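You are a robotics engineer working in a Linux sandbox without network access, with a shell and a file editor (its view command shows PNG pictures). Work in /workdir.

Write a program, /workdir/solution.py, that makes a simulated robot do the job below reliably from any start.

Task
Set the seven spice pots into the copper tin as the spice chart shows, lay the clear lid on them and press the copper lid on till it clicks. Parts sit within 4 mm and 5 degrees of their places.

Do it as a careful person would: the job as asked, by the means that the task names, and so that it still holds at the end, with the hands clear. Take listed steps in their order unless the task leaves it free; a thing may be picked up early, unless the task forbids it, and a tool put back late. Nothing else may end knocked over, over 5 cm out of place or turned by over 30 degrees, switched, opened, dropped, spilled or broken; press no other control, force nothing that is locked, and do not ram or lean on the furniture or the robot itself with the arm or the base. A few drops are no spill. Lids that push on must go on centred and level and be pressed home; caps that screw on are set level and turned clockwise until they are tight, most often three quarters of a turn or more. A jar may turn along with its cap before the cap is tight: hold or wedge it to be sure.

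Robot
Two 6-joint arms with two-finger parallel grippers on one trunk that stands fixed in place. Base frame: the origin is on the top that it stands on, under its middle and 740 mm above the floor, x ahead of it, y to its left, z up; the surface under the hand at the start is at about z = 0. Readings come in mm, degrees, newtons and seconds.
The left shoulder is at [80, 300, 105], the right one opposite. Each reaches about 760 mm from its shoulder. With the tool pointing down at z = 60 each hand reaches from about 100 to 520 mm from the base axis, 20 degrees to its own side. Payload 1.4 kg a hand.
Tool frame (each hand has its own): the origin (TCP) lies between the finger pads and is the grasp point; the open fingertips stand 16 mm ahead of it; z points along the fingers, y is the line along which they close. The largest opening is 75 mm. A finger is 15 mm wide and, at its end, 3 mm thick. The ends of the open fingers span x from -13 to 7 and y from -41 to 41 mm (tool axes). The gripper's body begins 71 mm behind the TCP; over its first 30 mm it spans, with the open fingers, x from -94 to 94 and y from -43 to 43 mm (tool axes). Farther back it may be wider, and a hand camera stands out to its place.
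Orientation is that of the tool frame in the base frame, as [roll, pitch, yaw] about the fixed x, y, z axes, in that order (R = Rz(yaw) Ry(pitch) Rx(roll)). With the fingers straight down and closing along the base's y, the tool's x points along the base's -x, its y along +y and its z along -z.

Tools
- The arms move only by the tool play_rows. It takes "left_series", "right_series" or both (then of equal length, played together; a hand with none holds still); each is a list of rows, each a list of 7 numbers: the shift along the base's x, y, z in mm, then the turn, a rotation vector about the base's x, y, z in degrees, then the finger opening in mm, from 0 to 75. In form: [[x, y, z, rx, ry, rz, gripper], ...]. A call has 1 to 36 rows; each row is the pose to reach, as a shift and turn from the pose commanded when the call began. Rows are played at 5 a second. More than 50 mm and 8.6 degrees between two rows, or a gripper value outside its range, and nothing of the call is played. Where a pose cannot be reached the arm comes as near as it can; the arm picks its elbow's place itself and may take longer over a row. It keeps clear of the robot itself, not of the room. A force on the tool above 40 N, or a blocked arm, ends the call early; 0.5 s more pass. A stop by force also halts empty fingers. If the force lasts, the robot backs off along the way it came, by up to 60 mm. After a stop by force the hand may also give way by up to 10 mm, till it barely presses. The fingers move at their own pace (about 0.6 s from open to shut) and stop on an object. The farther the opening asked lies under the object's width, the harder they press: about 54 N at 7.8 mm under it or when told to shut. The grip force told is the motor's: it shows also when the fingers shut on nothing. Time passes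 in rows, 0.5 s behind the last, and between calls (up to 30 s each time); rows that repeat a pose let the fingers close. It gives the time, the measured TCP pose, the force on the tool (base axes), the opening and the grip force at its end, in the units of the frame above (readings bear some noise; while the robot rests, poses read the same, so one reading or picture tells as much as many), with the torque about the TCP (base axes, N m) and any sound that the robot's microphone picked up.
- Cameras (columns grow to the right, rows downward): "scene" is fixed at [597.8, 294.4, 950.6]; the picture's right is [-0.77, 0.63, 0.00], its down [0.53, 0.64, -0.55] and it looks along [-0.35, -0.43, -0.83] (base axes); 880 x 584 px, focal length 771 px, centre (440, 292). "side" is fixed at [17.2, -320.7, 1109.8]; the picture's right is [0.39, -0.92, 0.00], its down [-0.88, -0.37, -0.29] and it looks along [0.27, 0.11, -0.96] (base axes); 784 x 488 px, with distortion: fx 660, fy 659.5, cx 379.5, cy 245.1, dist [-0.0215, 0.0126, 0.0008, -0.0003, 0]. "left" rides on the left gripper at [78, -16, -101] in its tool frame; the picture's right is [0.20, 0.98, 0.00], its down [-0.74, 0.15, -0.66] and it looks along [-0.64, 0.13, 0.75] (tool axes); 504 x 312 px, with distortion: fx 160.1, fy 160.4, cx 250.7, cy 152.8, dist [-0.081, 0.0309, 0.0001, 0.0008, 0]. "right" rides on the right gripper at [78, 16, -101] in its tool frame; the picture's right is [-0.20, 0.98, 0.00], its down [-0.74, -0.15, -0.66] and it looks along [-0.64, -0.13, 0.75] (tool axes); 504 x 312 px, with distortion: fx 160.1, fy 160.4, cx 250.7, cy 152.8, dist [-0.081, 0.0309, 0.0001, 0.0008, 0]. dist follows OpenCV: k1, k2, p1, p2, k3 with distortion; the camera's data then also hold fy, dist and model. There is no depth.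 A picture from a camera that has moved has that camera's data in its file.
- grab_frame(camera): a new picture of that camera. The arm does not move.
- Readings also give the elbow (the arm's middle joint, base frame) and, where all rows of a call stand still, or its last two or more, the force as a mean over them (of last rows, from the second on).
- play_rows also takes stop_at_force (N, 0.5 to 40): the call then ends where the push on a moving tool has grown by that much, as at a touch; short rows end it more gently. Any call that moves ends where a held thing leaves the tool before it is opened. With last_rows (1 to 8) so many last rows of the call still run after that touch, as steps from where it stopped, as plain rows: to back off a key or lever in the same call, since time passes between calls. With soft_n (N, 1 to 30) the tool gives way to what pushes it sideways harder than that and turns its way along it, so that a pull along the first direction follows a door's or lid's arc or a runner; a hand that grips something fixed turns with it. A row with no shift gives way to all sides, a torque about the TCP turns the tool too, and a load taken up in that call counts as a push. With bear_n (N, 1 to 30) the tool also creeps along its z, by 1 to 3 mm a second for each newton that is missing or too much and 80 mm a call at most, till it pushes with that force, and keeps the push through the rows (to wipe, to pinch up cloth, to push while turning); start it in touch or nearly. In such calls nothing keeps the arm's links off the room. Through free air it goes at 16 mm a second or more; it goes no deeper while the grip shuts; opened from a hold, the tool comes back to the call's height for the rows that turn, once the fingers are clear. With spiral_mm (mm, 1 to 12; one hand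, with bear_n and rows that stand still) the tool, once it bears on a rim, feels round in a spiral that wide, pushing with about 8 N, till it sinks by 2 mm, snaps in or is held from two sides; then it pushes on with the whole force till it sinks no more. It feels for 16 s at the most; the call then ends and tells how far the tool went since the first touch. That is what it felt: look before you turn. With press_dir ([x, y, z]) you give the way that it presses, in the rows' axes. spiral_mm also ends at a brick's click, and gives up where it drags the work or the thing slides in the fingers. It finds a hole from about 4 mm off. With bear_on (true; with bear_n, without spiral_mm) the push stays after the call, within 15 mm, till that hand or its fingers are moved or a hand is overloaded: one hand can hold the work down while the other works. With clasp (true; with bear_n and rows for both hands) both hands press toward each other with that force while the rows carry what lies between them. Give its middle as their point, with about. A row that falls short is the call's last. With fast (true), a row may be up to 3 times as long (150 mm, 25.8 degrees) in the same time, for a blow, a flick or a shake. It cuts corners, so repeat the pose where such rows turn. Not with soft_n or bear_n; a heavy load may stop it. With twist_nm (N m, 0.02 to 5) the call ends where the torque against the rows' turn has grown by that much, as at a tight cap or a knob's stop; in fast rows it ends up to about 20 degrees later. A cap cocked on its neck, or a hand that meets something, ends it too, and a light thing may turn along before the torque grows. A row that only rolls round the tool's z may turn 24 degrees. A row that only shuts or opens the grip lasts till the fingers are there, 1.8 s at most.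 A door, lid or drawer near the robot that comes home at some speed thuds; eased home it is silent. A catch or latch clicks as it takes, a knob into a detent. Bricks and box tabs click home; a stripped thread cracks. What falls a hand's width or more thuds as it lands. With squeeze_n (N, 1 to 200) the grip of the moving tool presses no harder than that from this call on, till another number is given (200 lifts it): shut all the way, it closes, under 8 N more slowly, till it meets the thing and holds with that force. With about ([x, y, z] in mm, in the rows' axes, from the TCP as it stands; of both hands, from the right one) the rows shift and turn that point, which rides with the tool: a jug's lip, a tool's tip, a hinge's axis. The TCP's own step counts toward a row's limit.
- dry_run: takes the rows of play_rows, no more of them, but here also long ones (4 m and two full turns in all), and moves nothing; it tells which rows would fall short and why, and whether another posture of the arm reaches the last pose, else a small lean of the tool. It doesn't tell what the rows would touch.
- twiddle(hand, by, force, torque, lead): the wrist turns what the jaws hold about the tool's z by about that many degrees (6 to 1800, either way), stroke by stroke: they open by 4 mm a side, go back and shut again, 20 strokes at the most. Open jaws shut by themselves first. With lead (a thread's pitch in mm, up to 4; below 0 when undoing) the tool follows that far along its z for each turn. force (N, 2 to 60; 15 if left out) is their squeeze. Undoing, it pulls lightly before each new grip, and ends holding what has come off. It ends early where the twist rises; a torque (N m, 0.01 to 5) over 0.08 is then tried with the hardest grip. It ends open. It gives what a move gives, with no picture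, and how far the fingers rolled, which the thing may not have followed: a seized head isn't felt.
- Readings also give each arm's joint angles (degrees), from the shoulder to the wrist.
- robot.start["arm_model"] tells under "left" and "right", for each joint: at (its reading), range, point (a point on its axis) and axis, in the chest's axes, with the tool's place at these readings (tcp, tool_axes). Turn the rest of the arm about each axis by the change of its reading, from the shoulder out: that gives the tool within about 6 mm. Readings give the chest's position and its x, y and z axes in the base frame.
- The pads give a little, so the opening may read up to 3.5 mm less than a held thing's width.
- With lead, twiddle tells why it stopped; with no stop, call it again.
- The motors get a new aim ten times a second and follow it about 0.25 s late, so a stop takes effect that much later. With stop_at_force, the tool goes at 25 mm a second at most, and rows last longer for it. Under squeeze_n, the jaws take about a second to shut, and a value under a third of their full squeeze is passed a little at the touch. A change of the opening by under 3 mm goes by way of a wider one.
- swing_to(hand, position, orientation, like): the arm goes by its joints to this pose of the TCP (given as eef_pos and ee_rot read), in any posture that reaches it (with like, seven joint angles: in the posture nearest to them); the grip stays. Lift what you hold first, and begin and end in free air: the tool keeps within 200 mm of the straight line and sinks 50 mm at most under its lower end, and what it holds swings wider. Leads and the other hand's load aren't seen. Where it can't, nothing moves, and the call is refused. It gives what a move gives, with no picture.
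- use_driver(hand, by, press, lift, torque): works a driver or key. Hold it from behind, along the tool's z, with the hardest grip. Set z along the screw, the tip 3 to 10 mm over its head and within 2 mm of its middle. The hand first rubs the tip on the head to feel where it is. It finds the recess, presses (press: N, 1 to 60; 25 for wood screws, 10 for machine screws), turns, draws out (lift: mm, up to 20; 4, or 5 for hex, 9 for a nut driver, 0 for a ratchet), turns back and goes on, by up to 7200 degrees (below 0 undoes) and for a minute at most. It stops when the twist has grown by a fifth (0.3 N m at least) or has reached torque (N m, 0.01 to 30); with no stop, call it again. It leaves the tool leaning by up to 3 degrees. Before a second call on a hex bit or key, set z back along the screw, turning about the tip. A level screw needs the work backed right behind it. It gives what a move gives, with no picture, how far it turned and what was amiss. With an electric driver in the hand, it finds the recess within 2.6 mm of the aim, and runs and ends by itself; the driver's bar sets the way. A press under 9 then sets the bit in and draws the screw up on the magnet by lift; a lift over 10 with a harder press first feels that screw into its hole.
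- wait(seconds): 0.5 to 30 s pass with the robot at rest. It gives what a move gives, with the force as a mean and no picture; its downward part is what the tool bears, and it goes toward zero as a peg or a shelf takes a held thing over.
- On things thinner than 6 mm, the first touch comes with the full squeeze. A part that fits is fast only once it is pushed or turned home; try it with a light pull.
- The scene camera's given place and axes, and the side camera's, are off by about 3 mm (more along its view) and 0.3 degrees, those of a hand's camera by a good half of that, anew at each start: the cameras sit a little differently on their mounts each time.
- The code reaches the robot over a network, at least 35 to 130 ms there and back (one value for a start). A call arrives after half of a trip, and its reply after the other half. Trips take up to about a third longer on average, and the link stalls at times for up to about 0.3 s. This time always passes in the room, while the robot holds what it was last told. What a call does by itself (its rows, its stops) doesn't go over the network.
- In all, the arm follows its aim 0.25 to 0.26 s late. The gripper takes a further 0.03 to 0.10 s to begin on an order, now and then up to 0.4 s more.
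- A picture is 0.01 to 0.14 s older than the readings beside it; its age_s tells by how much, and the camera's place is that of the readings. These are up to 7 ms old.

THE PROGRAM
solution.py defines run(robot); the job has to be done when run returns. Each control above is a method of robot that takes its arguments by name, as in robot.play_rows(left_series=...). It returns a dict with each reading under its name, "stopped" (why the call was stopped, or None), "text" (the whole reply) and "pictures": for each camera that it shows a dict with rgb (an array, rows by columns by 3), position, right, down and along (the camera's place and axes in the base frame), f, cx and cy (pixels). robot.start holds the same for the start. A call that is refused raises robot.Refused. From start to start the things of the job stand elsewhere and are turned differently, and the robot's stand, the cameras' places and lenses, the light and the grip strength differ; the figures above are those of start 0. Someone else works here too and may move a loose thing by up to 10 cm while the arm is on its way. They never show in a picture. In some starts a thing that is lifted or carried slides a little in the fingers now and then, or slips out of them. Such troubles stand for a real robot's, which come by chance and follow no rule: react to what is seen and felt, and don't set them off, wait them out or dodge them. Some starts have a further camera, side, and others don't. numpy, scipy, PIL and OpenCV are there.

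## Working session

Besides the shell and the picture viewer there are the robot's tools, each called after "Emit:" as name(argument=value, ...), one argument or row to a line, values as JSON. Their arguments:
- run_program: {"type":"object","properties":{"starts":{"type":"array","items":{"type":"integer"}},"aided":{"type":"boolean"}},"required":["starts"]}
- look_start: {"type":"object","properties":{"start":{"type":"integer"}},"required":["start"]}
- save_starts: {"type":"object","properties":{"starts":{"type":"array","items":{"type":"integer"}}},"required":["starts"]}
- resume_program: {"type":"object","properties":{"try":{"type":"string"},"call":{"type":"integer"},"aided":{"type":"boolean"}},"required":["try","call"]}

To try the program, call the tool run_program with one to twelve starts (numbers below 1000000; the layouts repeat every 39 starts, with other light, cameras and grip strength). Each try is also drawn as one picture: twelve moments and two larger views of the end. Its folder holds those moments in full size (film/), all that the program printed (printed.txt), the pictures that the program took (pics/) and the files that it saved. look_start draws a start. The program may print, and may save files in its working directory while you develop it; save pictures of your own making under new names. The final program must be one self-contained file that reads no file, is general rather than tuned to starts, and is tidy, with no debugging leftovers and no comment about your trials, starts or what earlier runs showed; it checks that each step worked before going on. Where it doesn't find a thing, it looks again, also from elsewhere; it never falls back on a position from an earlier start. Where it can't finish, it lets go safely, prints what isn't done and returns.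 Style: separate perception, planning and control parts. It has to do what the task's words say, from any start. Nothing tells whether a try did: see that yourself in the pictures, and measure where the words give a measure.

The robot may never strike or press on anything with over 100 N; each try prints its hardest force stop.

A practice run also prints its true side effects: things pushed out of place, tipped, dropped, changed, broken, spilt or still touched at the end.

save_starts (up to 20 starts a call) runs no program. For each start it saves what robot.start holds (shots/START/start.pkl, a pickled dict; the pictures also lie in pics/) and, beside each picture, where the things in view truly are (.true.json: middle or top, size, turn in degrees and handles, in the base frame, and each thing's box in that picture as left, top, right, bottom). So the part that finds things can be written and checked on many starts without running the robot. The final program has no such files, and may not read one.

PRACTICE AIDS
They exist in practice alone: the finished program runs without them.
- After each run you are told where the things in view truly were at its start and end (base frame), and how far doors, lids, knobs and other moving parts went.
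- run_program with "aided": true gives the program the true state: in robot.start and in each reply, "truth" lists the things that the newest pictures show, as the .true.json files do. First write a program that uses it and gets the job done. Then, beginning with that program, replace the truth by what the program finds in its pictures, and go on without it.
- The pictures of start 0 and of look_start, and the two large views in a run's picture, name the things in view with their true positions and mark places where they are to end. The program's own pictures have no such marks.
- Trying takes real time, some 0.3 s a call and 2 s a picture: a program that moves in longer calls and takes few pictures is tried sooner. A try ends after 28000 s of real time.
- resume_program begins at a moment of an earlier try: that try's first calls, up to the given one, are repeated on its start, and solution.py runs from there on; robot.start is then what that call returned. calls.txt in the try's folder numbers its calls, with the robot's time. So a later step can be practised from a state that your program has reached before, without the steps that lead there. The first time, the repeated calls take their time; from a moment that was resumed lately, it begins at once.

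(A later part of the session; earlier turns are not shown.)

```bash
cd /workdir/dev; sed -n 420,640p p1.py; cat p3.py
```

```text
    SURPRISE = 24.0

    def __init__(self, robot, readings, arms):
        self.robot, self.readings = robot, readings
        self.fixed_cameras = [name for name in robot.start["pictures"] if name not in SIDES]
        self.belief = Belief()
        self.calibration = Calibration(self.belief, readings, arms, robot.start["pictures"])
        for name in SHAPES:
            self.belief.reset(name, 0, np.ones(5))
        self.known = set()
        self.confirmed = set()  # seen from near by
        self.covered = set()  # may be hidden by a lid, and so never count as lost
        self.holder = {}
        self.last_seen = {}
        self._settled = set()
        self._misses = dict.fromkeys(SHAPES, 0)

    # ---- what is known

    def frame(self, name):
        frame = rim_frame(self.belief[name])
        return self.calibration.hand(self.holder[name]) @ frame if name in self.holder else frame

    def grip(self, name):
        """The pose of the hand in the frame of the part that it holds."""
        return np.linalg.inv(rim_frame(self.belief[name]))

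    def missing(self):
        return [name for name in SHAPES if name not in self.known]

    def parts(self, but=()):
        return [(SHAPES[name], self.frame(name)) for name in SHAPES
                if name in self.known and name not in but]

    def in_tin(self):
        """The parts that stand where the tin was last seen."""
        return [name for name in SHAPES if name in self.known and name not in (TIN, *self.holder)
                and level_gap(self.frame(name), self.frame(TIN)) < TIN_SHAPE.radius]

    # ---- what the robot does to it

    def forget(self, name):
        if name in self.known:
            self.last_seen[name] = self.frame(name)[:3, 3]
        for names in (self.known, self.confirmed, self._settled):
            names.discard(name)
        self.holder.pop(name, None)
        self._misses[name] = 0

    def attach(self, name, side):
        """The fingers have shut on a part, which centres it between them."""
        state = rim_state(np.linalg.inv(self.calibration.hand(side)) @ self.frame(name))
        self.belief.reset(name, state * [1, 0, 1, 1, 0], [0.8, 0.4, 0.8, 0.015, 0.01])
        self.holder[name] = side
        self._settled.discard(name)
        self.calibration.note_load_change(side)

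    def touch(self, name):
        """The fingers may have shifted a part and its neighbours."""
        for other in self.known:
            reach = SHAPES[name].radius + SHAPES[other].radius + 10
            if level_gap(self.frame(name), self.frame(other)) < reach:
                self.belief.loosen(other, self.SHOVE * (0.7 if other == name else 0.3))

    def detach(self, name):
        """The fingers have let go of a part, which settles level."""
        self.touch(name)
        level = rim_state(self.frame(name)) * [1, 1, 1, 0, 0]
        self.belief.reset(name, level, [1.2, 1.2, 2.5, 0.015, 0.015])
        self.calibration.note_load_change(self.holder.pop(name))

    # ---- looking

    def look(self, camera):
        """Take a picture and learn from it. Gives the names of the parts seen."""
        return self.study(camera, self.robot.grab_frame(camera=camera)["pictures"][camera])

    def study(self, camera, picture):
        view = View(picture)
        if camera in SIDES:
            self.calibration.note_motion(camera)
            self._hide_gripper(camera, view)
        for name in self.known:
            self.belief.loosen(name, self.HELD_CREEP if name in self.holder else self.CREEP)
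        held = [name for name, side in self.holder.items() if side == camera]
        largest_first = sorted(self.known - set(self.holder), key=lambda name: np.linalg.norm(
            self.belief[name][:3] - view.nominal[:3, 3]) / SHAPES[name].radius)
        seen = {name for name in held + largest_first if self._track(name, camera, view)}
        if len(seen.intersection(self.in_tin())) >= 2:
            self._misses[TIN] = 0
        seen |= self._discover(camera, view)
        for name in CHART:
            if name in self.confirmed and name not in self._settled and name not in self.holder:
                self._settle(name)
        return seen

    def _hide_gripper(self, side, view):
        camera = self.calibration.camera_in_hand(side)[0]
        view.hide(camera, PALM)
        for sign in (1, -1):
            for heights in (FINGER_SECTIONS[:2, 0], FINGER_SECTIONS[1:, 0]):
                view.hide(camera, finger_points(self.readings.opening(side), heights, sign))

    def _finder(self, name, camera, view):
        """A finder for a part, and the matrix from the belief to the part's apparent state."""
        if name in self.holder:
            (frame, twist), blockers = self.calibration.camera_in_hand(camera), []
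        else:
            (frame, twist), blockers = self.calibration.camera(camera, view), self.parts(but=[name])
        seeming = apparent_motion(self.belief[name], frame[:3, 3]) @ twist
        return RimFinder(view, frame, name, blockers), self.belief.select(name) + seeming

    def _track(self, name, camera, view):
        """Look for a part where it should be. One that is twice not there counts as lost."""
        finder, jacobian = self._finder(name, camera, view)
        guess = self.belief[name]
        in_view = finder.in_view(guess)
        if in_view < 0.35:
            return False
        inside = name in self.in_tin()
        in_doubt = inside and (TIN not in self.known or self._misses[TIN] > 0)
        near = camera in SIDES and finder.pixel_size(guess) < 2.0
        jump = self.SLIP if name in self.holder else self.SHOVE
        sighting = finder.fit(guess, self.belief.spread(jacobian) + np.diag(jump ** 2))
        familiar = name in self.confirmed and not in_doubt
        if not (sighting and (name in self.holder or finder.has_colour(sighting.state, familiar))):
            excused = (name in self.holder or name in self.covered or in_doubt
                       or (inside and name in CHART and finder.has_colour(guess, shaded=True)))
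            if near and in_view > 0.55 and not excused:
                self._misses[name] += 1
                if self._misses[name] >= 2 or name not in self.confirmed:
                    self.forget(name)
            return False
        innovation = sighting.measured - guess
        if self.belief.surprise(jacobian, innovation, sighting.noise) > self.SURPRISE:
            if sighting.support < 0.7 or sighting.visible < 0.5:
                return False
            self.belief.loosen(name, 2 * jump)
        self.belief.update(jacobian, innovation, sighting.noise)
        self._misses[name] = 0
        if near and sighting.visible > 0.55:
            self.confirmed.add(name)
        return True

    def _discover(self, camera, view):
        """Search the whole view for the parts whose place is not known."""
        found, candidates = set(), {}
        for name in self.missing():
            shape = SHAPES[name]
            finder = self._finder(name, camera, view)[0]
            if shape not in candidates:
                usual_height = shape.height + BOARD_TOP - 3 * (name in CHART)
                candidates[shape] = finder.candidates(usual_height)
            rings = [ring for ring in candidates[shape] if finder.pixel_size(ring) < 2.6
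                     and finder.has_colour(ring, tolerance=40.0) and finder.in_view(ring) > 0.6]
            best, best_support = None, 0.62 if finder.faint else 0.75
            for ring in rings[:3]:
                for rank, (guess, spread) in enumerate(self._stances(name, ring, finder.camera)):
                    sighting = finder.fit(guess, np.diag(spread ** 2 + self.VIEW_DOUBT ** 2))
                    support = sighting.support - 0.15 * rank if sighting else 0
                    if (support > best_support and sighting.visible > 0.6
                            and finder.has_colour(sighting.state)):
                        best, best_support = (sighting, guess, spread), support
            if best:
                self._admit(name, camera, view, *best)
                found.add(name)
        return found

    def _stances(self, name, ring, camera):
        """How a part seen as this ring may stand, as (state, spread), the likeliest way first."""

        def at_height(height):
            eye = camera[:3, 3]
            return np.r_[eye + (ring[:3] - eye) * (height - eye[2]) / (ring[2] - eye[2]), 0, 0]

        askew = (ring, np.array([5, 5, 6, 0.2, 0.12]))
        surfaces = self._surfaces(name, ring)
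        if len(surfaces) > 1:
            return [askew]
        return [(at_height(surfaces[0] + SHAPES[name].height), np.r_[4, 4, self.FLAT]), askew]

    def _surfaces(self, name, state):
        """Heights of what a part at this spot may stand on."""
        if name not in CHART:
            return [BOARD_TOP]
        if TIN in self.known and level_gap(rim_frame(state), self.frame(TIN)) < TIN_SHAPE.radius:
            return [BOARD_TOP + TIN_FLOOR]
        near, far = BOARD_EDGE_BAND
        return [0.0] * int(state[0] < far) + [BOARD_TOP] * int(state[0] > near)

    def _admit(self, name, camera, view, sighting, stance, spread):
        """Take a newly found part into the belief. What stood in the tin has moved with it."""
        contents, before = self.in_tin() if name == TIN else [], self.belief[name]
        self.belief.reset(name, np.r_[sighting.state[:2], stance[2:]], np.r_[50, 50, spread[2:]])
        self.belief.update(self._finder(name, camera, view)[1],
                           sighting.measured - self.belief[name], sighting.noise)
        for other in contents:
            shifted = self.belief[other] + (self.belief[name] - before) * [1, 1, 0, 0, 0]
            self.belief.reset(other, shifted, 1.5 * self.SHOVE)
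        self.known.add(name)

    def _settle(self, name):
        """A pot that looks about level, at about the height of a surface, stands flat on it."""
        standing = self.belief.select(name)[2:]
        if tilt_degrees(self.frame(name)) > 7 or self.belief.spread(standing)[0, 0] > 2.2 ** 2:
            return
        for surface in self._surfaces(name, self.belief[name]):
            innovation = [surface + POT_SHAPE.height, 0, 0] - self.belief[name][2:]
            if abs(innovation[0]) < 4:
                if self.belief.surprise(standing, innovation, np.diag(self.FLAT ** 2)) > 9:
                    self.belief.loosen(name, [2, 2, 3, 0.1, 0.1])
                self.belief.update(standing, innovation, np.diag(self.FLAT ** 2))
                self._settled.add(name)


# ======================================================================================
# Control
# ======================================================================================


class Setback(Exception):
    """A step did not work out; it may be tried again after a new look."""


class Impasse(Exception):
    """The job cannot go on."""


class Arm:
    """Moves one hand to true poses."""

    ROWS_PER_CALL = 20  # keeps a call's turn well under half a circle

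    def __init__(self, robot, side, scene, planner):
        self.robot, self.side, self.planner = robot, side, planner
        self.readings, self.calibration = scene.readings, scene.calibration
        self.opening = WIDE_OPEN
        self.heard = ""

    def hand(self):
        return self.calibration.hand(self.side)

    def width(self):
        return self.readings.opening(self.side)

    def _series(self, twists):
        return {self.side + "_series": [
            [*map(float, twist[:3]), *map(float, np.degrees(twist[3:])), float(self.opening)]
            for twist in twists]}

    def play(self, twists, **options):
        """Play rows. Gives whether they ran to their end."""
        self.readings.reply = self.robot.play_rows(**self._series(twists), **options)
        self.heard += str(self.readings.reply.get("heard", ""))
        return not self.readings.reply["stopped"]

    def _follow(self, path, **options):
        origin = self.readings.hand(self.side)
        for stretch in np.array_split(np.array(path), -(-len(path) // self.ROWS_PER_CALL)):
            twists = [twist_between(origin, waypoint) for waypoint in stretch]
            if not self.play(twists + twists[-1:], **options):
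                return False
            origin = stretch[-1]
        return True

    def can_reach(self, target):
        origin = self.readings.hand(self.side)
        path = straight_path(origin, self.calibration.reading_for(self.side, target), 20)
        reply = self.robot.dry_run(**self._series([twist_between(origin, p) for p in path]))
        return "fall short" not in reply["text"]

    def move(self, target, step=12.0, **options):
        """Go straight to a pose."""
        reading = self.calibration.reading_for(self.side, target)
        return self._follow(straight_path(self.readings.hand(self.side), reading, step), **options)

    def travel(self, target, load=None):
        """Go from one raised pose to another."""
        route = self.planner.route(self.side, self.hand(), target, load)
        stops = [self.readings.hand(self.side), *self.calibration.reading_for(self.side, route)]
        self._follow([row for a, b in zip(stops, stops[1:]) for row in straight_path(a, b, 45)])

    def align(self, target, point, tolerance, tries=3):
        """Correct the pose till a point that rides with the hand is right. Gives what is left."""
        for attempt in range(tries + 1):
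            hand = self.hand()
            error = transform(target, point[None])[0] - transform(hand, point[None])[0]
            if attempt == tries or (np.linalg.norm(error[:2]) < tolerance and abs(error[2]) < 2.2):
                return np.linalg.norm(error)
            self.move(nudged(hand, 0.85 * twist_between(hand, target)))

    def bear_down(self, force, rows=6, **options):
        self.play(np.zeros((rows, 6)), bear_n=force, press_dir=[0, 0, -1], **options)

    def set_opening(self, opening):
        self.opening = min(opening, WIDE_OPEN)
        if not self.play(np.zeros((2, 6))):
            self.play(np.zeros((2, 6)))
```

```bash
cd /workdir/dev; cat p2.py
```

```text
# ======================================================================================
# Planning
# ======================================================================================

CARRY_HEIGHT = 70.0  # of a carried part's foot
TRAVEL_HEIGHT = 102.0  # of an empty hand
TURN_STEP = np.radians(7.5)  # per row
POT_GRIP_DEPTH = 9.0  # of the fingertips under a pot's rim
PUSH_DEPTH = 6.0
PICKING_GAPS = {20.0: 0.0, 13.0: 0.6, 7.0: 2.0}  # opening beyond a part's width: its cost
RELEASE_GAP = 16.0  # how much wider than a part the fingers spring when they let go of it
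LID_SEAT = 18.0  # height of the shut lid's top rim over the tin's
HEADINGS = np.array([pose(rotation=facing(heading)) for heading in range(-180, 180, 6)])

# The right hand and its wrist as balls (x, y, z, radius).
HAND_BALLS = np.array([(4, 54, 58, 25), (4, -54, 58, 25), (57, 35, 54, 40), (57, -35, 54, 40),
                       (-3, 41, 3, 16), (-3, -41, 3, 16), (-89, 11, 116, 23), (-87, 38, 115, 17),
                       (45, 0, 190, 45)], float)
# What a hand keeps clear of, as capsules (end, end, radius).
PARKED_HAND = (((35, 0, 40), (44, 0, 240), 95.0), ((-89, 0, 116), (106, 0, 166), 65.0))
MAST = (((0, 0, -5), (0, 0, 10), 48.0), ((0, 0, 0), (0, 0, 120), 28.0),
        ((0, 0, 130), (-160, 0, 560), 20.0))


def place_of(name, tin):
    """Where a part belongs, given the tin's frame."""
    pot_rims = tin[2, 3] - TIN_SHAPE.height + TIN_FLOOR + POT_SHAPE.height
    lid_rims = {CLEAR_LID: pot_rims + CLEAR_SHAPE.height, COPPER_LID: tin[2, 3] + LID_SEAT}
    height = lid_rims.get(name, pot_rims)
    offset = np.zeros(3) if CHART.get(name) is None else facing(CHART[name])[:, 0] * RING_RADIUS
    return pose(np.r_[tin[:2, 3], height] + offset)


def grip_width(shape):
    return 2 * (KNOB_RADIUS if shape.knob else shape.radius)


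def grips_for(shape):
    """Hand poses in a part's frame, with a small cost for the less handy ones.

    A pot is held across its wall just under the rim, so that only the thin fingertips go
    between its neighbours; a lid is held by its knob.
    """
    if shape.knob:
        options = [(lean, 0.0, 2.5 + 0.1 * abs(lean)) for lean in (-10, 0, 10, 20, 28)]
    else:
        options = [(lean, shift, -POT_GRIP_DEPTH)
                   for lean in (0, 10, 20, 28) for shift in (-4, -2, 0, 2, 3)]
        options += [(lean, shift, 2 - POT_GRIP_DEPTH)
                    for lean, shift in ((-12, -4), (0, -4), (10, -3))]
        options += [(lean, -2, -1 - POT_GRIP_DEPTH) for lean in (-12, -24, -36, -46, -55)]
    grips = [pose([shift, 0, height] - facing(0, lean) @ FINGERTIP, facing(0, lean))
             for lean, shift, height in options]
    costs = [((lean - 6) / 35) ** 2 + (shift / 6) ** 2 + (0 < -height < POT_GRIP_DEPTH)
             for lean, shift, height in options]
    return np.array(grips), np.array(costs)


def stances_for(shape, in_tin):
    """Ways to let a part go, by stance and heading, and the stances' costs.

    Where the hand lacks room, a pot may meet the board edge first, or be let go just over the
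    floor of the tin.
    """
    edge = np.array([-shape.radius, 0, -shape.height])
    if shape.knob:
        options = [(pose(), 0.0)]
    elif in_tin:
        options = [(pose([0, 0, height]), height ** 2 / 16) for height in (0, 2.5, 5, 7.5)]
    else:
        options = [(pose(edge - facing(0, tip) @ edge, facing(0, tip)), tip / 8)
                   for tip in (0, 8, 16)]
    stances, costs = map(np.array, zip(*options))
    return HEADINGS[None] @ stances[:, None], costs[:, None]


def hand_points(opening):
    """Points on the hand's surface, dense at the fingertips."""
    heights = [*range(-16, 8, 2), 12, 30, 52, 66]
    corners = np.vstack([finger_points(opening, heights, sign) for sign in (1, -1)])
    return np.vstack([corners, (corners[1::4] + corners[3::4]) / 2, PALM, CAMERA_BOX])


def distance_to_part(points, shape, frame):
    local = (points - frame[:3, 3]) @ frame[:3, :3]
    radial = np.hypot(local[..., 0], local[..., 1])

    def distance(beside, over):
        return np.where(over > 0, np.hypot(beside.clip(0), over), np.maximum(beside, over))

    beside = radial - shape.radius
    if shape is TIN_SHAPE:
        beside = np.maximum(beside, shape.hole - radial)
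    result = distance(beside, local[..., 2])
    if shape.knob:
        result = np.minimum(result, distance(radial - KNOB_RADIUS, local[..., 2] - shape.knob))
    return result


def distance_to_capsule(points, start, end, radius):
    start, axis = np.asarray(start, float), np.subtract(end, start)
    share = np.clip(((points - start) * axis).sum(-1) / (axis * axis).sum(-1), 0, 1)
    return np.linalg.norm(points - start - share[..., None] * axis, axis=-1) - radius


def shortfall(value, ample, least):
    """A cost that is zero from ample on, one at least, and without bound below that."""
    return np.where(value < least, np.inf, (np.maximum(ample - value, 0) / (ample - least)) ** 2)


def above(hands, height):
    """The poses lifted to a height, unless they are higher."""
    return raised(hands, np.maximum(height - hands[..., 2, 3], 0))


def carry_lift(shape, frame):
    """How far a part must rise from a place to pass over the others."""
    return max(CARRY_HEIGHT + (6 if shape.knob else 0) + shape.height - frame[2, 3], 30.0)


@dataclass
class Pick:
    """How to pick a part up. The hand's poses are in the frame of the part as it stands."""
    side: str
    opening: float
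    hover: np.ndarray
    grasp: np.ndarray
    cost: float
    regrip: bool  # whether the part has to be set down for a new grip on its way


@dataclass
class Push:
    """How to push a pot with the shut fingertips. The hand's poses are relative to its rim."""
    side: str
    direction: np.ndarray
    start: np.ndarray
    touch: np.ndarray


class Planner:
    """Chooses the arm, the grip and the hand's heading. The parts are round, so the heading
    for setting one down is free of the heading for picking it up."""

    REGRIP_COST = 2.5

    def __init__(self, scene, arms):
        self.scene, self.arms = scene, arms
        self._unreachable = {side: [] for side in SIDES}

    def rule_out(self, side, hand):
        """Keep later plans away from a pose that the arm cannot take."""
        self._unreachable[side].append(self.scene.calibration.reading_for(side, hand))

    def left_bound(self):
        """The y up to which there is surely room before the wall on the left."""
        ys = [self.scene.frame(name)[1, 3] for name in self.scene.known]
        beyond_tin = self.scene.frame(TIN)[1, 3] + 430 if TIN in self.scene.known else 0
        return max(395, beyond_tin, max(ys, default=0) + 110)

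    def parking(self, side):
        y = min(420, self.left_bound() - 125) if side == "left" else -420
        offset = y - self.arms[side].base[1]
        return pose([270, y, 185], facing(np.degrees(np.arctan2(offset, 190)), 14))

    def posture_cost(self, side, hands):
        """Cost of hand poses by their nearness to joint limits, the robot itself and the room."""
        arm, other = self.arms[side], next(s for s in SIDES if s != side)
        readings = self.scene.calibration.reading_for(side, hands, rounds=2)
        _, room, (shoulders, elbows, motors) = arm.inverse(readings)
        centres = mirrored(side, HAND_BALLS[:, :3])
        balls = np.concatenate([transform(readings, centres), motors[..., None, :]], -2)
        radii = np.r_[HAND_BALLS[:, 3], arm.MOTOR_RADIUS]
        hubs = (np.r_[arm.base, 87] + shoulders[..., None, :]) / 2
        parked = [(*transform(self.parking(other), np.array(ends)), radius)
                  for *ends, radius in PARKED_HAND]
        capsules = [*MAST, *parked, (hubs * [1, 1, 0], hubs, 47.0),
                    (shoulders[..., None, :], elbows[..., None, :], 27.0),
                    (np.r_[self.arms[other].base, 0], np.r_[self.arms[other].base, 96], 57.0)]
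        body = (np.min([distance_to_capsule(balls, *c) for c in capsules], 0) - radii).min(-1)
        chart = (CHART_FOOT_X + CHART_LEAN * balls[..., 2] - balls[..., 0] - radii).min(-1)
        wall = self.left_bound() - np.maximum((balls[..., 1] + radii).max(-1), elbows[..., 1] + 55)
        cost = (1.5 * shortfall(room, 10, 1.5) + 6 * shortfall(body, 22, 0)
                + 2 * shortfall(wall, 30, 5) + 3 * np.minimum(shortfall(chart, 12, -10), 2))
        for failed in self._unreachable[side]:
            moved = np.linalg.norm(balls[..., :-1, :] - transform(failed, centres), axis=-1).max(-1)
            cost += 4 * shortfall(moved, 60, 18)
        return cost

    def clearance(self, hands, points, but=()):
        """For each hand pose, the least distance from points that ride with it to the parts."""
        points = transform(hands, points)
        gap = np.full(hands.shape[:-2], np.inf)
        for shape, frame in self.scene.parts(but):
            near = np.linalg.norm(hands[..., :2, 3] - frame[:2, 3], axis=-1) < shape.radius + 130
            gap[near] = np.minimum(gap[near], distance_to_part(points[near], shape, frame).min(-1))
        return gap

    def descent_cost(self, name, side, frame, grasps):
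        """Cost of the arm's postures at a part and over it, and of a palm near the board."""
        hands, lift = frame @ grasps, carry_lift(SHAPES[name], frame)
        palm = transform(hands, PALM)[..., 2].min(-1) - BOARD_TOP
        return (self.posture_cost(side, hands) + 4 * shortfall(palm, 25, 0)
                + np.minimum(self.posture_cost(side, raised(hands, lift)) / 2, 3))

    def picking_costs(self, name, frame):
        """Costs of taking a part that stands there, by side, picking gap, grip and heading."""
        grips, handiness = grips_for(SHAPES[name])
        grasps = HEADINGS[None] @ grips[:, None]
        table = np.full((len(SIDES), len(PICKING_GAPS), len(grips), len(HEADINGS)), np.inf)
        for side, costs in zip(SIDES, table):
            descent = self.descent_cost(name, side, frame, grasps) + handiness[:, None]
            usable = np.isfinite(descent)
            for cost, (margin, extra) in zip(costs, PICKING_GAPS.items()):
                points = hand_points(grip_width(SHAPES[name]) + margin)
                gap = self.clearance(frame @ grasps[usable], points, but=[name])
                cost[usable] = descent[usable] + extra + 8 * shortfall(gap, 6, 0)
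        return table

    def placing_costs(self, name, frame, in_tin):
        """Least costs of setting a part down there, by side and grip, to add to picking costs."""
        stances, extra = stances_for(SHAPES[name], in_tin)
        grasps = stances @ grips_for(SHAPES[name])[0][:, None, None]
        costs = [self.placing_cost(name, side, frame, grasps) + extra for side in SIDES]
        return np.min(costs, (2, 3))[:, None, :, None]

    def placing_cost(self, name, side, frame, grasps):
        """Cost of setting a part down with these grasps, and of letting go of it there."""
        cost = self.descent_cost(name, side, frame, grasps)
        usable = np.isfinite(cost)
        holding, releasing = (
            self.clearance(frame @ grasps[usable], hand_points(opening), but=[name])
            for opening in grip_width(SHAPES[name]) + np.array([0, RELEASE_GAP]))
        cost[usable] += 4 * shortfall(holding, 5, 0.5) + 14 * shortfall(releasing, 3.5, -4)
        return cost

    def pick(self, name):
        """How to pick a part up, or None."""
        shape, source, target = SHAPES[name], self.scene.frame(name), self.aim(name)
        grips, handiness = grips_for(shape)
        take, put = self.picking_costs(name, source), self.placing_costs(name, target, in_tin=True)
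        direct, detour = take + put, np.inf
        onward = self.REGRIP_COST + (put + handiness[:, None]).min()
        for spot in self.free_spots(name, source, target)[:6]:
            if min(direct.min(), np.min(detour)) > take.min() + onward + 0.5:
                aside = self.placing_costs(name, spot, in_tin=False)
                detour = np.minimum(detour, take + aside + onward)
        total = np.minimum(direct, detour)
        if np.isinf(total.min()):
            return None
        side, margin, grip, heading = np.unravel_index(total.argmin(), total.shape)
        side, grasp = list(SIDES)[side], HEADINGS[heading] @ grips[grip]
        opening = min(grip_width(shape) + list(PICKING_GAPS)[margin], WIDE_OPEN)
        hover = np.linalg.inv(source) @ self.hover(name, side, grasp)
        return Pick(side, opening, hover, grasp, total.min(), total.min() < direct.min())

    def still_fits(self, name, pick, expected):
        """Whether a part stands about as it did when a pick was planned, with room for the hand."""
        frame = self.scene.frame(name)
        gap = self.clearance(frame @ pick.grasp[None], hand_points(pick.opening), but=[name])[0]
        return (gap >= 0 and level_gap(expected, frame) < 10
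                and tilt_degrees(np.linalg.inv(expected) @ frame) < 5)

    def hover(self, name, side, grasp):
        """Where the hand comes from and lifts a part to: straight up, unless the arm is in its
        own way there."""
        shape, frame = SHAPES[name], self.scene.frame(name)
        hand, lift = frame @ grasp, carry_lift(shape, frame)
        outward = unit(hand[:2, 3] - self.arms[side].base)
        twists = np.array([np.r_[shift * outward, lift, 0, 0, np.radians(swivel)]
                           for shift in range(-40, 81, 20) for swivel in range(-50, 51, 25)])
        paths = np.array([[nudged(hand, twist * share) for share in np.linspace(0.125, 1, 8)]
                          for twist in twists])
        foot = transform(np.linalg.inv(grasp), spokes(24) * shape.radius - [0, 0, shape.height])
        gap = self.clearance(paths, np.vstack([hand_points(WIDE_OPEN), foot]), but=[name])
        cost = (np.minimum(self.posture_cost(side, paths), 30) + (5 - gap).clip(0) ** 2).mean(1)
        cost += np.linalg.norm(twists[:, :2], axis=1) / 40 + 1.5 * np.abs(twists[:, 5])
        return paths[cost.argmin(), -1]

    def push(self, name):
        """How to push a pot that stands beside its place home, or None."""
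        centre, error = self.scene.frame(name)[:3, 3], self.way_home(name) * [1, 1, 0]
        points = hand_points(0)
        turned = np.vstack([HEADINGS @ pose(rotation=facing(0, lean)) for lean in (5, 20)])
        turned = raised(turned, -PUSH_DEPTH - turned[:, 2, :3] @ FINGERTIP)
        tips = transform(turned, points)
        best, least = None, np.inf
        for direction in (facing(angle) @ unit(error) for angle in range(-36, 37, 9)):
            weights = np.exp(np.where(tips[..., 2] < 1, 2 * tips @ direction, -np.inf))
            foremost = (weights[..., None] * tips).sum(1) / weights.sum(1)[:, None]
            touches = turned.copy()
            touches[:, :2, 3] = -(POT_SHAPE.radius * direction + foremost)[:, :2]
            starts = pose(-2.5 * direction) @ touches
            hands = pose(centre) @ starts
            fit = (8 * shortfall(self.clearance(hands, points, but=[name]), 4, 1.5)
                   + np.cross(error, direction)[2] ** 2)
            for side in SIDES:
                cost = fit + self.descent_cost(name, side, pose(centre), starts)
                if cost.min() < least:
                    index, least = cost.argmin(), cost.min()
                    best = Push(side, direction, starts[index], touches[index])
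        return best

    def free_spots(self, name, source, target):
        """Free places on the board, those nearest to the way first."""
        shape, parts = SHAPES[name], self.scene.parts(but=[name])
        (near, far), (right, left) = SPARE_AREA
        spots = [pose([x, y, BOARD_TOP + shape.height])
                 for x in np.linspace(near + shape.radius, far - shape.radius, 5)
                 for y in np.linspace(right + shape.radius, left - shape.radius, 11)]
        free = [spot for spot in spots if all(
            level_gap(spot, frame) > shape.radius + other.radius + 18 for other, frame in parts)]
        return sorted(free, key=lambda spot: level_gap(spot, source) + level_gap(spot, target))

    def stopovers(self, name):
        """Spots on which a held part can be set down, those best for picking it up again first."""
        here, target = self.scene.frame(name), self.aim(name)
        put = self.placing_costs(name, target, in_tin=True)
        spots = self.free_spots(name, here, target)[:14]
        costs = [self.stance(name, spot, in_tin=False)[1] + level_gap(spot, here) / 200
                 + min((self.picking_costs(name, spot) + put).min(), 30) for spot in spots]
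        return [spots[i] for i in np.argsort(costs) if np.isfinite(costs[i])]

    def stance(self, name, target, in_tin):
        """How a held part is best let go at a target, and the cost of that with the way there."""
        shape, side = SHAPES[name], self.scene.holder[name]
        arm, start = self.arms[side], self.scene.calibration.hand(side)
        stances, extra = stances_for(shape, in_tin)
        grasps = stances @ self.scene.grip(name)
        ends = raised(target @ grasps, carry_lift(shape, target)).reshape(-1, 4, 4)
        ways = np.array([turning_poses(np.linspace(start[:3, 3], end[:3, 3], 7),
                                       np.linspace(0, 1, 7), start, end, arm.base) for end in ends])
        roll = arm.inverse(ends)[0][:, 5] - self.scene.readings.angles(side)[5]
        cost = ((self.placing_cost(name, side, target, grasps) + extra).ravel()
                + np.minimum(self.posture_cost(side, ways), 10).mean(1) + 0.15 * np.abs(roll))
        return stances.reshape(-1, 4, 4)[cost.argmin()], cost.min()

    def viewpoint(self, side, point, height):
        """A hand pose from which its camera looks down on a point, and its cost."""
        ahead = np.array([pose([shift, 0, 0], facing(0, lean))
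                          for shift, lean in ((25, 0), (25, 12), (-10, 12), (-50, 22))])
        hands = pose(np.r_[point[:2], height]) @ HEADINGS[None] @ ahead[:, None]
        roll = self.arms[side].inverse(hands)[0][..., 5]
        cost = self.posture_cost(side, hands) + 0.3 * roll ** 2 + 0.4 * np.arange(4)[:, None]
        index = np.unravel_index(cost.argmin(), cost.shape)
        return hands[index], cost[index]

    def way_home(self, name):
        """The shift that would bring a part to its place."""
        return place_of(name, self.scene.frame(TIN))[:3, 3] - self.scene.frame(name)[:3, 3]

    def aim(self, name):
        """A part's place in the tin; for a pot, shifted a little toward the middle of its gap."""
        place = place_of(name, self.scene.frame(TIN))
        if name not in CHART:
            return place
        shifts = np.vstack([spokes(12)[:, :2] * radius for radius in (0.0, 0.5, 1.0, 1.5)])
        cost = 0.5 * (shifts ** 2).sum(1)
        for other in {TIN, *self.scene.in_tin()} - {name}:
            apart = np.linalg.norm(place[:2, 3] + shifts - self.scene.frame(other)[:2, 3], axis=1)
            gap = TIN_SHAPE.hole - apart if other == TIN else apart - POT_SHAPE.radius
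            cost += np.clip(2.5 + POT_SHAPE.radius - gap, 0, 6) ** 2
        place[:2, 3] += shifts[cost.argmin()]
        return place

    def drop_risk(self, name, points):
        """How likely a pot would be to tip over if it fell at these points (x, y)."""
        risk = 0.2 * (np.abs(points[..., 0] - np.mean(BOARD_EDGE_BAND)) < 25)
        for shape, frame in self.scene.parts(but=[name]):
            apart = np.linalg.norm(points - frame[:2, 3], axis=-1)
            over = apart < shape.radius + POT_SHAPE.radius
            if shape is TIN_SHAPE:
                over &= apart > shape.hole - POT_SHAPE.radius
            risk = np.maximum(risk, over * (0.3 if shape is CLEAR_SHAPE else 1.0))
        return risk

    def route(self, side, start, end, load=None):
        """A path between two raised poses by way of the best of many corners.

        It keeps a carried pot off the other parts as far as it can, and turns the hand where
        there is room, the way that the wrist can roll.
        """
        base, ends = self.arms[side].base, np.array([start[:3, 3], end[:3, 3]])
        corners = np.array([ends.mean(0)] + [
            (x, y, ends[:, 2].max()) for x in range(115, 450, 30)
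            for y in np.linspace(ends[:, 1].min() - 110, ends[:, 1].max() + 110, 15)])[:, None]
        shares = np.linspace(0, 1, 17)[:, None]
        tracks = np.concatenate([ends[0] + shares * (corners - ends[0]),
                                 corners + shares[1:] * (ends[1] - corners)], 1)
        lengths = np.linalg.norm(np.diff(tracks, axis=1, prepend=tracks[:, :1]), axis=-1)
        risk = self.drop_risk(load, tracks[..., :2]) if load in CHART else 0 * lengths
        radial = np.linalg.norm(tracks[..., :2] - base, axis=-1)
        progress = np.cumsum((lengths + 1e-6) * np.where((risk > 0.5) | (radial < 170), 0.05, 1), 1)
        progress /= progress[:, -1:]
        progress[:, 0] = 0
        hands = turning_poses(tracks, progress, start, end, base)
        posture = np.minimum(self.posture_cost(side, hands), 40)
        if load:
            posture += np.minimum(shortfall(radial - SHAPES[load].radius, 90, 55), 40)
        best = ((lengths * (1 + 10 * risk + posture)).sum(1) + 10 * posture.max(1)).argmin()
        turns = np.linalg.norm(turn_between(hands[best, :-1], hands[best, 1:]), axis=-1)
        rows = np.maximum(lengths[best, 1:] / 38, 1.08 * turns / TURN_STEP)
        rows = np.r_[0, np.cumsum(rows + 1e-6)]
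        marks = np.linspace(0, rows[-1], int(rows[-1]) + 2)[1:]
        points = np.stack([np.interp(marks, rows, axis) for axis in tracks[best].T], -1)
        path = turning_poses(points, np.interp(marks, rows, progress[best]), start, end, base)
        return path if load else np.array([*self.arms[side].eased(path)[:-1], end])


def turning_poses(points, shares, start, end, base):
    """Poses at the points whose axes have gone these shares of the way from start to end."""

    def heading(frame):
        azimuth = np.arctan2(*(frame[:2, 3] - base)[::-1])
        return azimuth + wrap(np.arctan2(frame[1, 0], frame[0, 0]) - azimuth)

    swing = np.array([0, 0, heading(end) - heading(start)])
    lean = turn_between(start, nudged(end, np.r_[0, 0, 0, -swing]))
    flat = shares.reshape(-1, 1)
    poses = np.tile(np.eye(4), (len(flat), 1, 1))
    poses[:, :3, :3] = turn(flat * swing) @ turn(flat * lean) @ start[:3, :3]
    poses[:, :3, 3] = points.reshape(-1, 3)
    return poses.reshape(shares.shape + (4, 4))


def straight_path(start, end, step):
    twist = twist_between(start, end)
    count = int(max(np.linalg.norm(twist[:3]) / step, np.linalg.norm(twist[3:]) / TURN_STEP)) + 1
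    return [nudged(start, twist * (i + 1) / count) for i in range(count)]
```

```bash
cd /workdir/dev; cat p4.py; cat build.sh
```

```text
# ======================================================================================
# The steps of the job
# ======================================================================================


class Job:
    ATTEMPTS = 14
    PUSHES = 4  # for each time that a pot is set down
    GUARD_FORCE = 16.0
    TOLERANCE = 3.8  # of a pot's place, seen from above
    # The tin itself centres the lids, and the click vouches for the copper one: mm, mm, degrees.
    LID_LIMITS = {CLEAR_LID: (5.0, 3.0, 1.8), COPPER_LID: (8.0, 5.0, 3.5)}
    PUSH_RANGE = (2.4, 15.0)  # a pot that stands this far from its place is pushed there

    # Where the hands look for the parts: (x, y toward the arm's own side).
    LOOKOUTS = ((300, 130), (170, 60), (400, 60), (330, 380))
    MORE_LOOKOUTS = ((170, 450), (300, 0), (420, 200), (200, 230), (420, 480), (290, 580),
                     (130, 140), (220, -100), (420, -100))

    def __init__(self, robot):
        self.robot = robot
        kinematics = {side: Kinematics(robot.start, side) for side in SIDES}
        self.scene = Scene(robot, Readings(robot.start), kinematics)
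        self.planner = Planner(self.scene, kinematics)
        self.arms = {side: Arm(robot, side, self.scene, self.planner) for side in SIDES}
        self.parked = set()
        self.pushes = dict.fromkeys(SHAPES, 0)
        self.to_do = [*CHART, CLEAR_LID, COPPER_LID]

    def carry_out(self):
        self.survey()
        for name in CHART:
            self.put_in_place(name)
            self.to_do.remove(name)
            self.check_pots()
        self.look_at(self.scene.frame(TIN)[:3, 3], height=110)
        self.check_pots()
        for name in (CLEAR_LID, COPPER_LID):
            self.scene.covered = set(self.scene.in_tin()) - set(self.to_do)
            self.put_in_place(name)
            self.to_do.remove(name)

    # ---- taking turns

    def use(self, side):
        """Clear the other arm out of the way and give this one."""
        for other in SIDES:
            if other != side:
                self.park(other)
        self.parked.discard(side)
        return self.arms[side]

    def park(self, side):
        if side not in self.parked:
            self.go_empty(self.arms[side], self.planner.parking(side))
            self.parked.add(side)

    @staticmethod
    def go_empty(arm, target, opening=WIDE_OPEN):
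        if arm.hand()[2, 3] < TRAVEL_HEIGHT - 8:
            arm.move(above(arm.hand(), TRAVEL_HEIGHT))
        arm.opening = opening
        arm.travel(target)

    # ---- finding things

    def sees(self, name, side):
        return name in self.scene.look(side) or name in self.scene.look(side)

    def look_at(self, point, side=None, height=135.0):
        views = {s: self.planner.viewpoint(s, point, height) for s in ([side] if side else SIDES)}
        side = min(views, key=lambda s: views[s][1] + (s in self.parked))
        hand, cost = views[side]
        if cost < 4:
            self.go_empty(self.use(side), hand)
            self.scene.look(side)

    def survey(self):
        """Find all parts, and see them from near by, which also calibrates both arms."""
        scene = self.scene
        for camera in scene.fixed_cameras:
            scene.study(camera, self.robot.start["pictures"][camera])
        for side, sign in SIDES.items():
            for x, y in self.LOOKOUTS:
                self.look_at((x, min(y * sign, self.planner.left_bound() - 150)), side)
        for name in SHAPES:
            if name in scene.known - scene.confirmed:
                self.look_at(scene.frame(name)[:3, 3])
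        self.find(*SHAPES)

    def find(self, *names):
        """Look around till the places of these parts are known, first where they last were."""
        scene = self.scene

        def wanted():
            return [name for name in names if name not in scene.known]

        sides = sorted(SIDES, key=lambda side: side in self.parked)
        stations = [(spot, None, 125) for name, spot in scene.last_seen.items() if name in wanted()]
        stations += [((x, y * SIDES[side]), side, height)
                     for points, height in ((self.LOOKOUTS, 125), (self.MORE_LOOKOUTS, 110))
                     for side in sides for x, y in points]
        for count, station in enumerate(2 * stations):
            if wanted():
                self.look_at(*station)
            for camera in scene.fixed_cameras:
                if wanted() and count % 3 == 0:
                    scene.look(camera)
        if wanted():
            raise Impasse("not found: " + ", ".join(wanted()))

    # ---- checking

    def is_in_place(self, name, tolerance=TOLERANCE):
        if not self.scene.known >= {name, TIN}:
            return False
        if name == COPPER_LID and not any(self.clicked(arm) for arm in self.arms.values()):
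            return False
        error = self.planner.way_home(name)
        aside, height, tilt = self.LID_LIMITS.get(name, (tolerance, 3.0, 4.0))
        return (np.linalg.norm(error[:2]) < aside and abs(error[2]) < height
                and tilt_degrees(self.scene.frame(name)) < tilt)

    def needs_push(self, name):
        neat, near = (self.is_in_place(name, limit) for limit in self.PUSH_RANGE)
        return name in CHART and near and not neat and self.pushes[name] < self.PUSHES

    @staticmethod
    def clicked(arm):
        return "snap" in arm.heard or "click" in arm.heard

    def check_pots(self):
        """Go over the pots set so far, as the hand or a later pot may have shifted them."""
        placed = [name for name in CHART if name not in self.to_do]
        for _ in range(3):
            for name in reversed(placed):
                self.put_in_place(name)
            if all(map(self.is_in_place, placed)):
                return
        raise Impasse("the pots do not stay in their places")

    # ---- moving one part

    def put_in_place(self, name):
        for _ in range(self.ATTEMPTS):
            self.find(name, TIN)
            push = self.needs_push(name) and self.planner.push(name)
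            try:
                if push:
                    self.push_home(name, push)
                elif self.is_in_place(name):
                    return
                elif self.pick_up(name).regrip:
                    self.put_aside()
                else:
                    self.set_down(name)
            except Setback as setback:
                print(f"{name}: {setback}")
                self.put_aside()
        if not self.is_in_place(name):
            raise Impasse(f"the {name} does not come to sit in its place")

    def push_home(self, name, push):
        """Slide a pot to its place with the shut fingertips, watching it go."""
        scene, arm = self.scene, self.use(push.side)
        self.pushes[name] += 1

        def by_pot(hand, height=0.0):
            return pose(scene.frame(name)[:3, 3]) @ raised(hand, height)

        def step_down(height, lower):
            scene.look(arm.side)
            if (not scene.known >= {name, TIN} or level_gap(arm.hand(), by_pot(push.start)) > 15
                    or self.planner.way_home(name) @ push.direction < 1.2):
                return False
            arm.align(by_pot(push.start, height), FINGERTIP, 0.8)
            return arm.move(by_pot(push.start, lower), 5, stop_at_force=self.GUARD_FORCE)

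        self.go_empty(arm, by_pot(push.start, 45), opening=0)
        if step_down(45, 16) and step_down(16, 0):
            for _ in range(6):
                left = self.planner.way_home(name) @ push.direction
                goal = pose(left * push.direction) @ by_pot(push.touch)
                nearer = nudged(arm.hand(), 0.75 * twist_between(arm.hand(), goal))
                if left < 0.9 or not arm.move(nearer, 2, stop_at_force=self.GUARD_FORCE):
                    break
                scene.touch(name)
                scene.look(arm.side)
        arm.move(above(arm.hand(), TRAVEL_HEIGHT), 8)
        arm.set_opening(WIDE_OPEN)
        scene.look(arm.side)

    def approach(self, name):
        """Bring a hand over a part and see that it still stands there. Gives how to pick it."""
        scene = self.scene
        for _ in range(self.ATTEMPTS):
            self.find(name, TIN)
            expected = scene.frame(name)
            pick = self.planner.pick(name)
            if pick is None:
                self.look_at(expected[:3, 3])
                continue
            arm = self.use(pick.side)
            self.go_empty(arm, expected @ pick.hover, pick.opening)
            if not self.sees(name, pick.side):
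                scene.forget(name)
            elif self.planner.still_fits(name, pick, expected):
                if arm.can_reach(scene.frame(name) @ pick.grasp):
                    return pick
                self.planner.rule_out(pick.side, scene.frame(name) @ pick.grasp)
        raise Impasse(f"found no way to get a hand to the {name}")

    def pick_up(self, name):
        scene, pick = self.scene, self.approach(name)
        arm, way_up = self.arms[pick.side], twist_between(pick.grasp, pick.hover)
        poised = nudged(pick.grasp, way_up * 22 / max(way_up[2], 22))
        arm.move(scene.frame(name) @ poised)
        if not self.sees(name, pick.side) or level_gap(arm.hand(), scene.frame(name) @ poised) > 10:
            raise Setback("it is no longer under the hand")
        arm.align(scene.frame(name) @ poised, FINGERTIP, 2.0)
        grasp, hover = scene.frame(name) @ pick.grasp, scene.frame(name) @ pick.hover
        if (not arm.move(grasp, 5, stop_at_force=self.GUARD_FORCE)
                or arm.align(grasp, FINGERTIP, 1.0) > 4):
            self.planner.rule_out(pick.side, grasp)
            arm.move(hover)
            raise Setback("the fingers did not get down to it")
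        arm.set_opening(0)
        if abs(arm.width() - grip_width(SHAPES[name]) + 1.5) > 4:
            arm.set_opening(pick.opening)
            arm.move(hover)
            scene.forget(name)
            raise Setback("the fingers did not shut on it")
        scene.attach(name, pick.side)
        self.pushes[name] = 0
        lifted = nudged(arm.hand(), twist_between(grasp, hover))
        arm.move(raised(arm.hand(), 12), 6)
        arm.move(lifted, 10)
        self.watch_load(name)
        return pick

    def watch_load(self, name):
        """See that a part is still held, and how. Gives the names of the parts seen."""
        arm = self.arms[self.scene.holder[name]]
        if arm.width() < grip_width(SHAPES[name]) - 8:
            self.scene.forget(name)
            arm.move(above(raised(arm.hand(), 5), TRAVEL_HEIGHT))
            arm.set_opening(WIDE_OPEN)
            raise Setback("it slipped out of the fingers")
        return self.scene.look(arm.side)

    def set_down(self, name, spot=None):
        """Set a held part on a spot, or else in its place in the tin, and let go."""
        scene, shape = self.scene, SHAPES[name]
        arm = self.arms[scene.holder[name]]

        def target():
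            return self.planner.aim(name) if spot is None else spot

        def hand_at(height):
            return raised(target() @ stance @ scene.grip(name), height)

        stages = {CLEAR_LID: (12, 3), COPPER_LID: (15,)}.get(name, (48, 39, 20, 4))
        for _ in range(6):
            expected = target()
            stance, cost = self.planner.stance(name, expected, in_tin=spot is None)
            if np.isinf(cost):
                raise Setback("this grip does not reach its place")
            arm.travel(hand_at(carry_lift(shape, expected)), name)
            if TIN not in self.watch_load(name) and spot is None:
                self.find_tin_again(name)
            if level_gap(expected, target()) > 8:
                continue
            if not arm.can_reach(hand_at(0)):
                self.planner.rule_out(arm.side, hand_at(0))
                continue
            if self.lower(name, hand_at, stages if spot is None else (5,)):
                if name != COPPER_LID or spot is not None:
                    arm.move(hand_at(0 if name in CHART else -1), 3, stop_at_force=self.GUARD_FORCE)
                    return self.let_go(name)
                if self.press_home(arm, hand_at):
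                    return self.let_go(name)
            arm.move(raised(arm.hand(), carry_lift(shape, scene.frame(name))), 8)
            self.watch_load(name)
        raise Setback("it does not go into its place")

    def lower(self, name, hand_at, stages):
        """Bring a held part down through these heights, with a look and a correction at each."""
        arm = self.arms[self.scene.holder[name]]
        for height in stages:
            unhindered = arm.move(hand_at(height), 5, stop_at_force=self.GUARD_FORCE)
            self.watch_load(name)
            on_course = TIN in self.scene.known and level_gap(arm.hand(), hand_at(height)) < 8
            if not (unhindered and on_course):
                return False
            foot = np.linalg.inv(self.scene.grip(name)) @ [0, 0, -SHAPES[name].height, 1]
            arm.align(hand_at(height), foot[:3], 1.0)
        return True

    def press_home(self, arm, hand_at):
        """Seat the copper lid over the tin's rim and press. Gives whether it clicked."""
        arm.heard = ""
        arm.move(hand_at(-1), 2, stop_at_force=8)
        on_rim = arm.hand()[2, 3] > hand_at(4.5)[2, 3]
        arm.bear_down(28, **({"spiral_mm": 4} if on_rim else {}))
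        if not self.clicked(arm) and arm.hand()[2, 3] < hand_at(1)[2, 3]:
            arm.move(raised(arm.hand(), -6), 1, stop_at_force=10)
        arm.bear_down(2)
        return self.clicked(arm)

    def find_tin_again(self, name):
        """The tin did not show under a held part: unless that hides it, look for it."""
        scene = self.scene
        self.watch_load(name)
        for camera in (scene.holder[name], *scene.fixed_cameras):
            if TIN not in scene.known:
                scene.look(camera)
        if TIN not in scene.known:
            raise Setback("the tin is not where it was")

    def let_go(self, name):
        arm = self.arms[self.scene.holder[name]]
        self.scene.detach(name)
        arm.set_opening(grip_width(SHAPES[name]) + (8 if name in CHART else 15))
        arm.move(raised(arm.hand(), 22), 5)
        arm.opening = WIDE_OPEN
        arm.move(above(raised(arm.hand(), 20), TRAVEL_HEIGHT))
        self.sees(name, arm.side)

    def put_aside(self):
        """Set whatever is held down on a free spot, or failing that on what lies under it."""
        scene = self.scene
        for name, side in list(scene.holder.items()):
            for spot in self.planner.stopovers(name)[:3]:
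                try:
                    if name in scene.holder:
                        self.set_down(name, spot)
                except Setback as setback:
                    print(f"{name}: {setback}")
            if name in scene.holder:
                arm = self.arms[side]
                depth = scene.frame(name)[2, 3] - SHAPES[name].height
                arm.move(raised(arm.hand(), -depth), 4, stop_at_force=8)
                self.let_go(name)

    def withdraw(self):
        self.put_aside()
        for side in SIDES:
            self.park(side)


def run(robot):
    job = Job(robot)
    try:
        job.carry_out()
    except (Impasse, robot.Refused) as trouble:
        print(f"Stopped, {trouble}. Not done: {', '.join(job.to_do)}.")
    finally:
        job.withdraw()
#!/bin/bash
cd /workdir/dev
if [ "$1" = final ]; then cat p0.py p1.py p2.py p3.py p4.py > ../solution.py
else (cat p0.py p1.py p2.py p3.py p4.py watchdog.py; echo "_LIMIT=${1:-500}"; cat tail.py $2) > ../solution.py; fi
python3 -m py_compile ../solution.py
```

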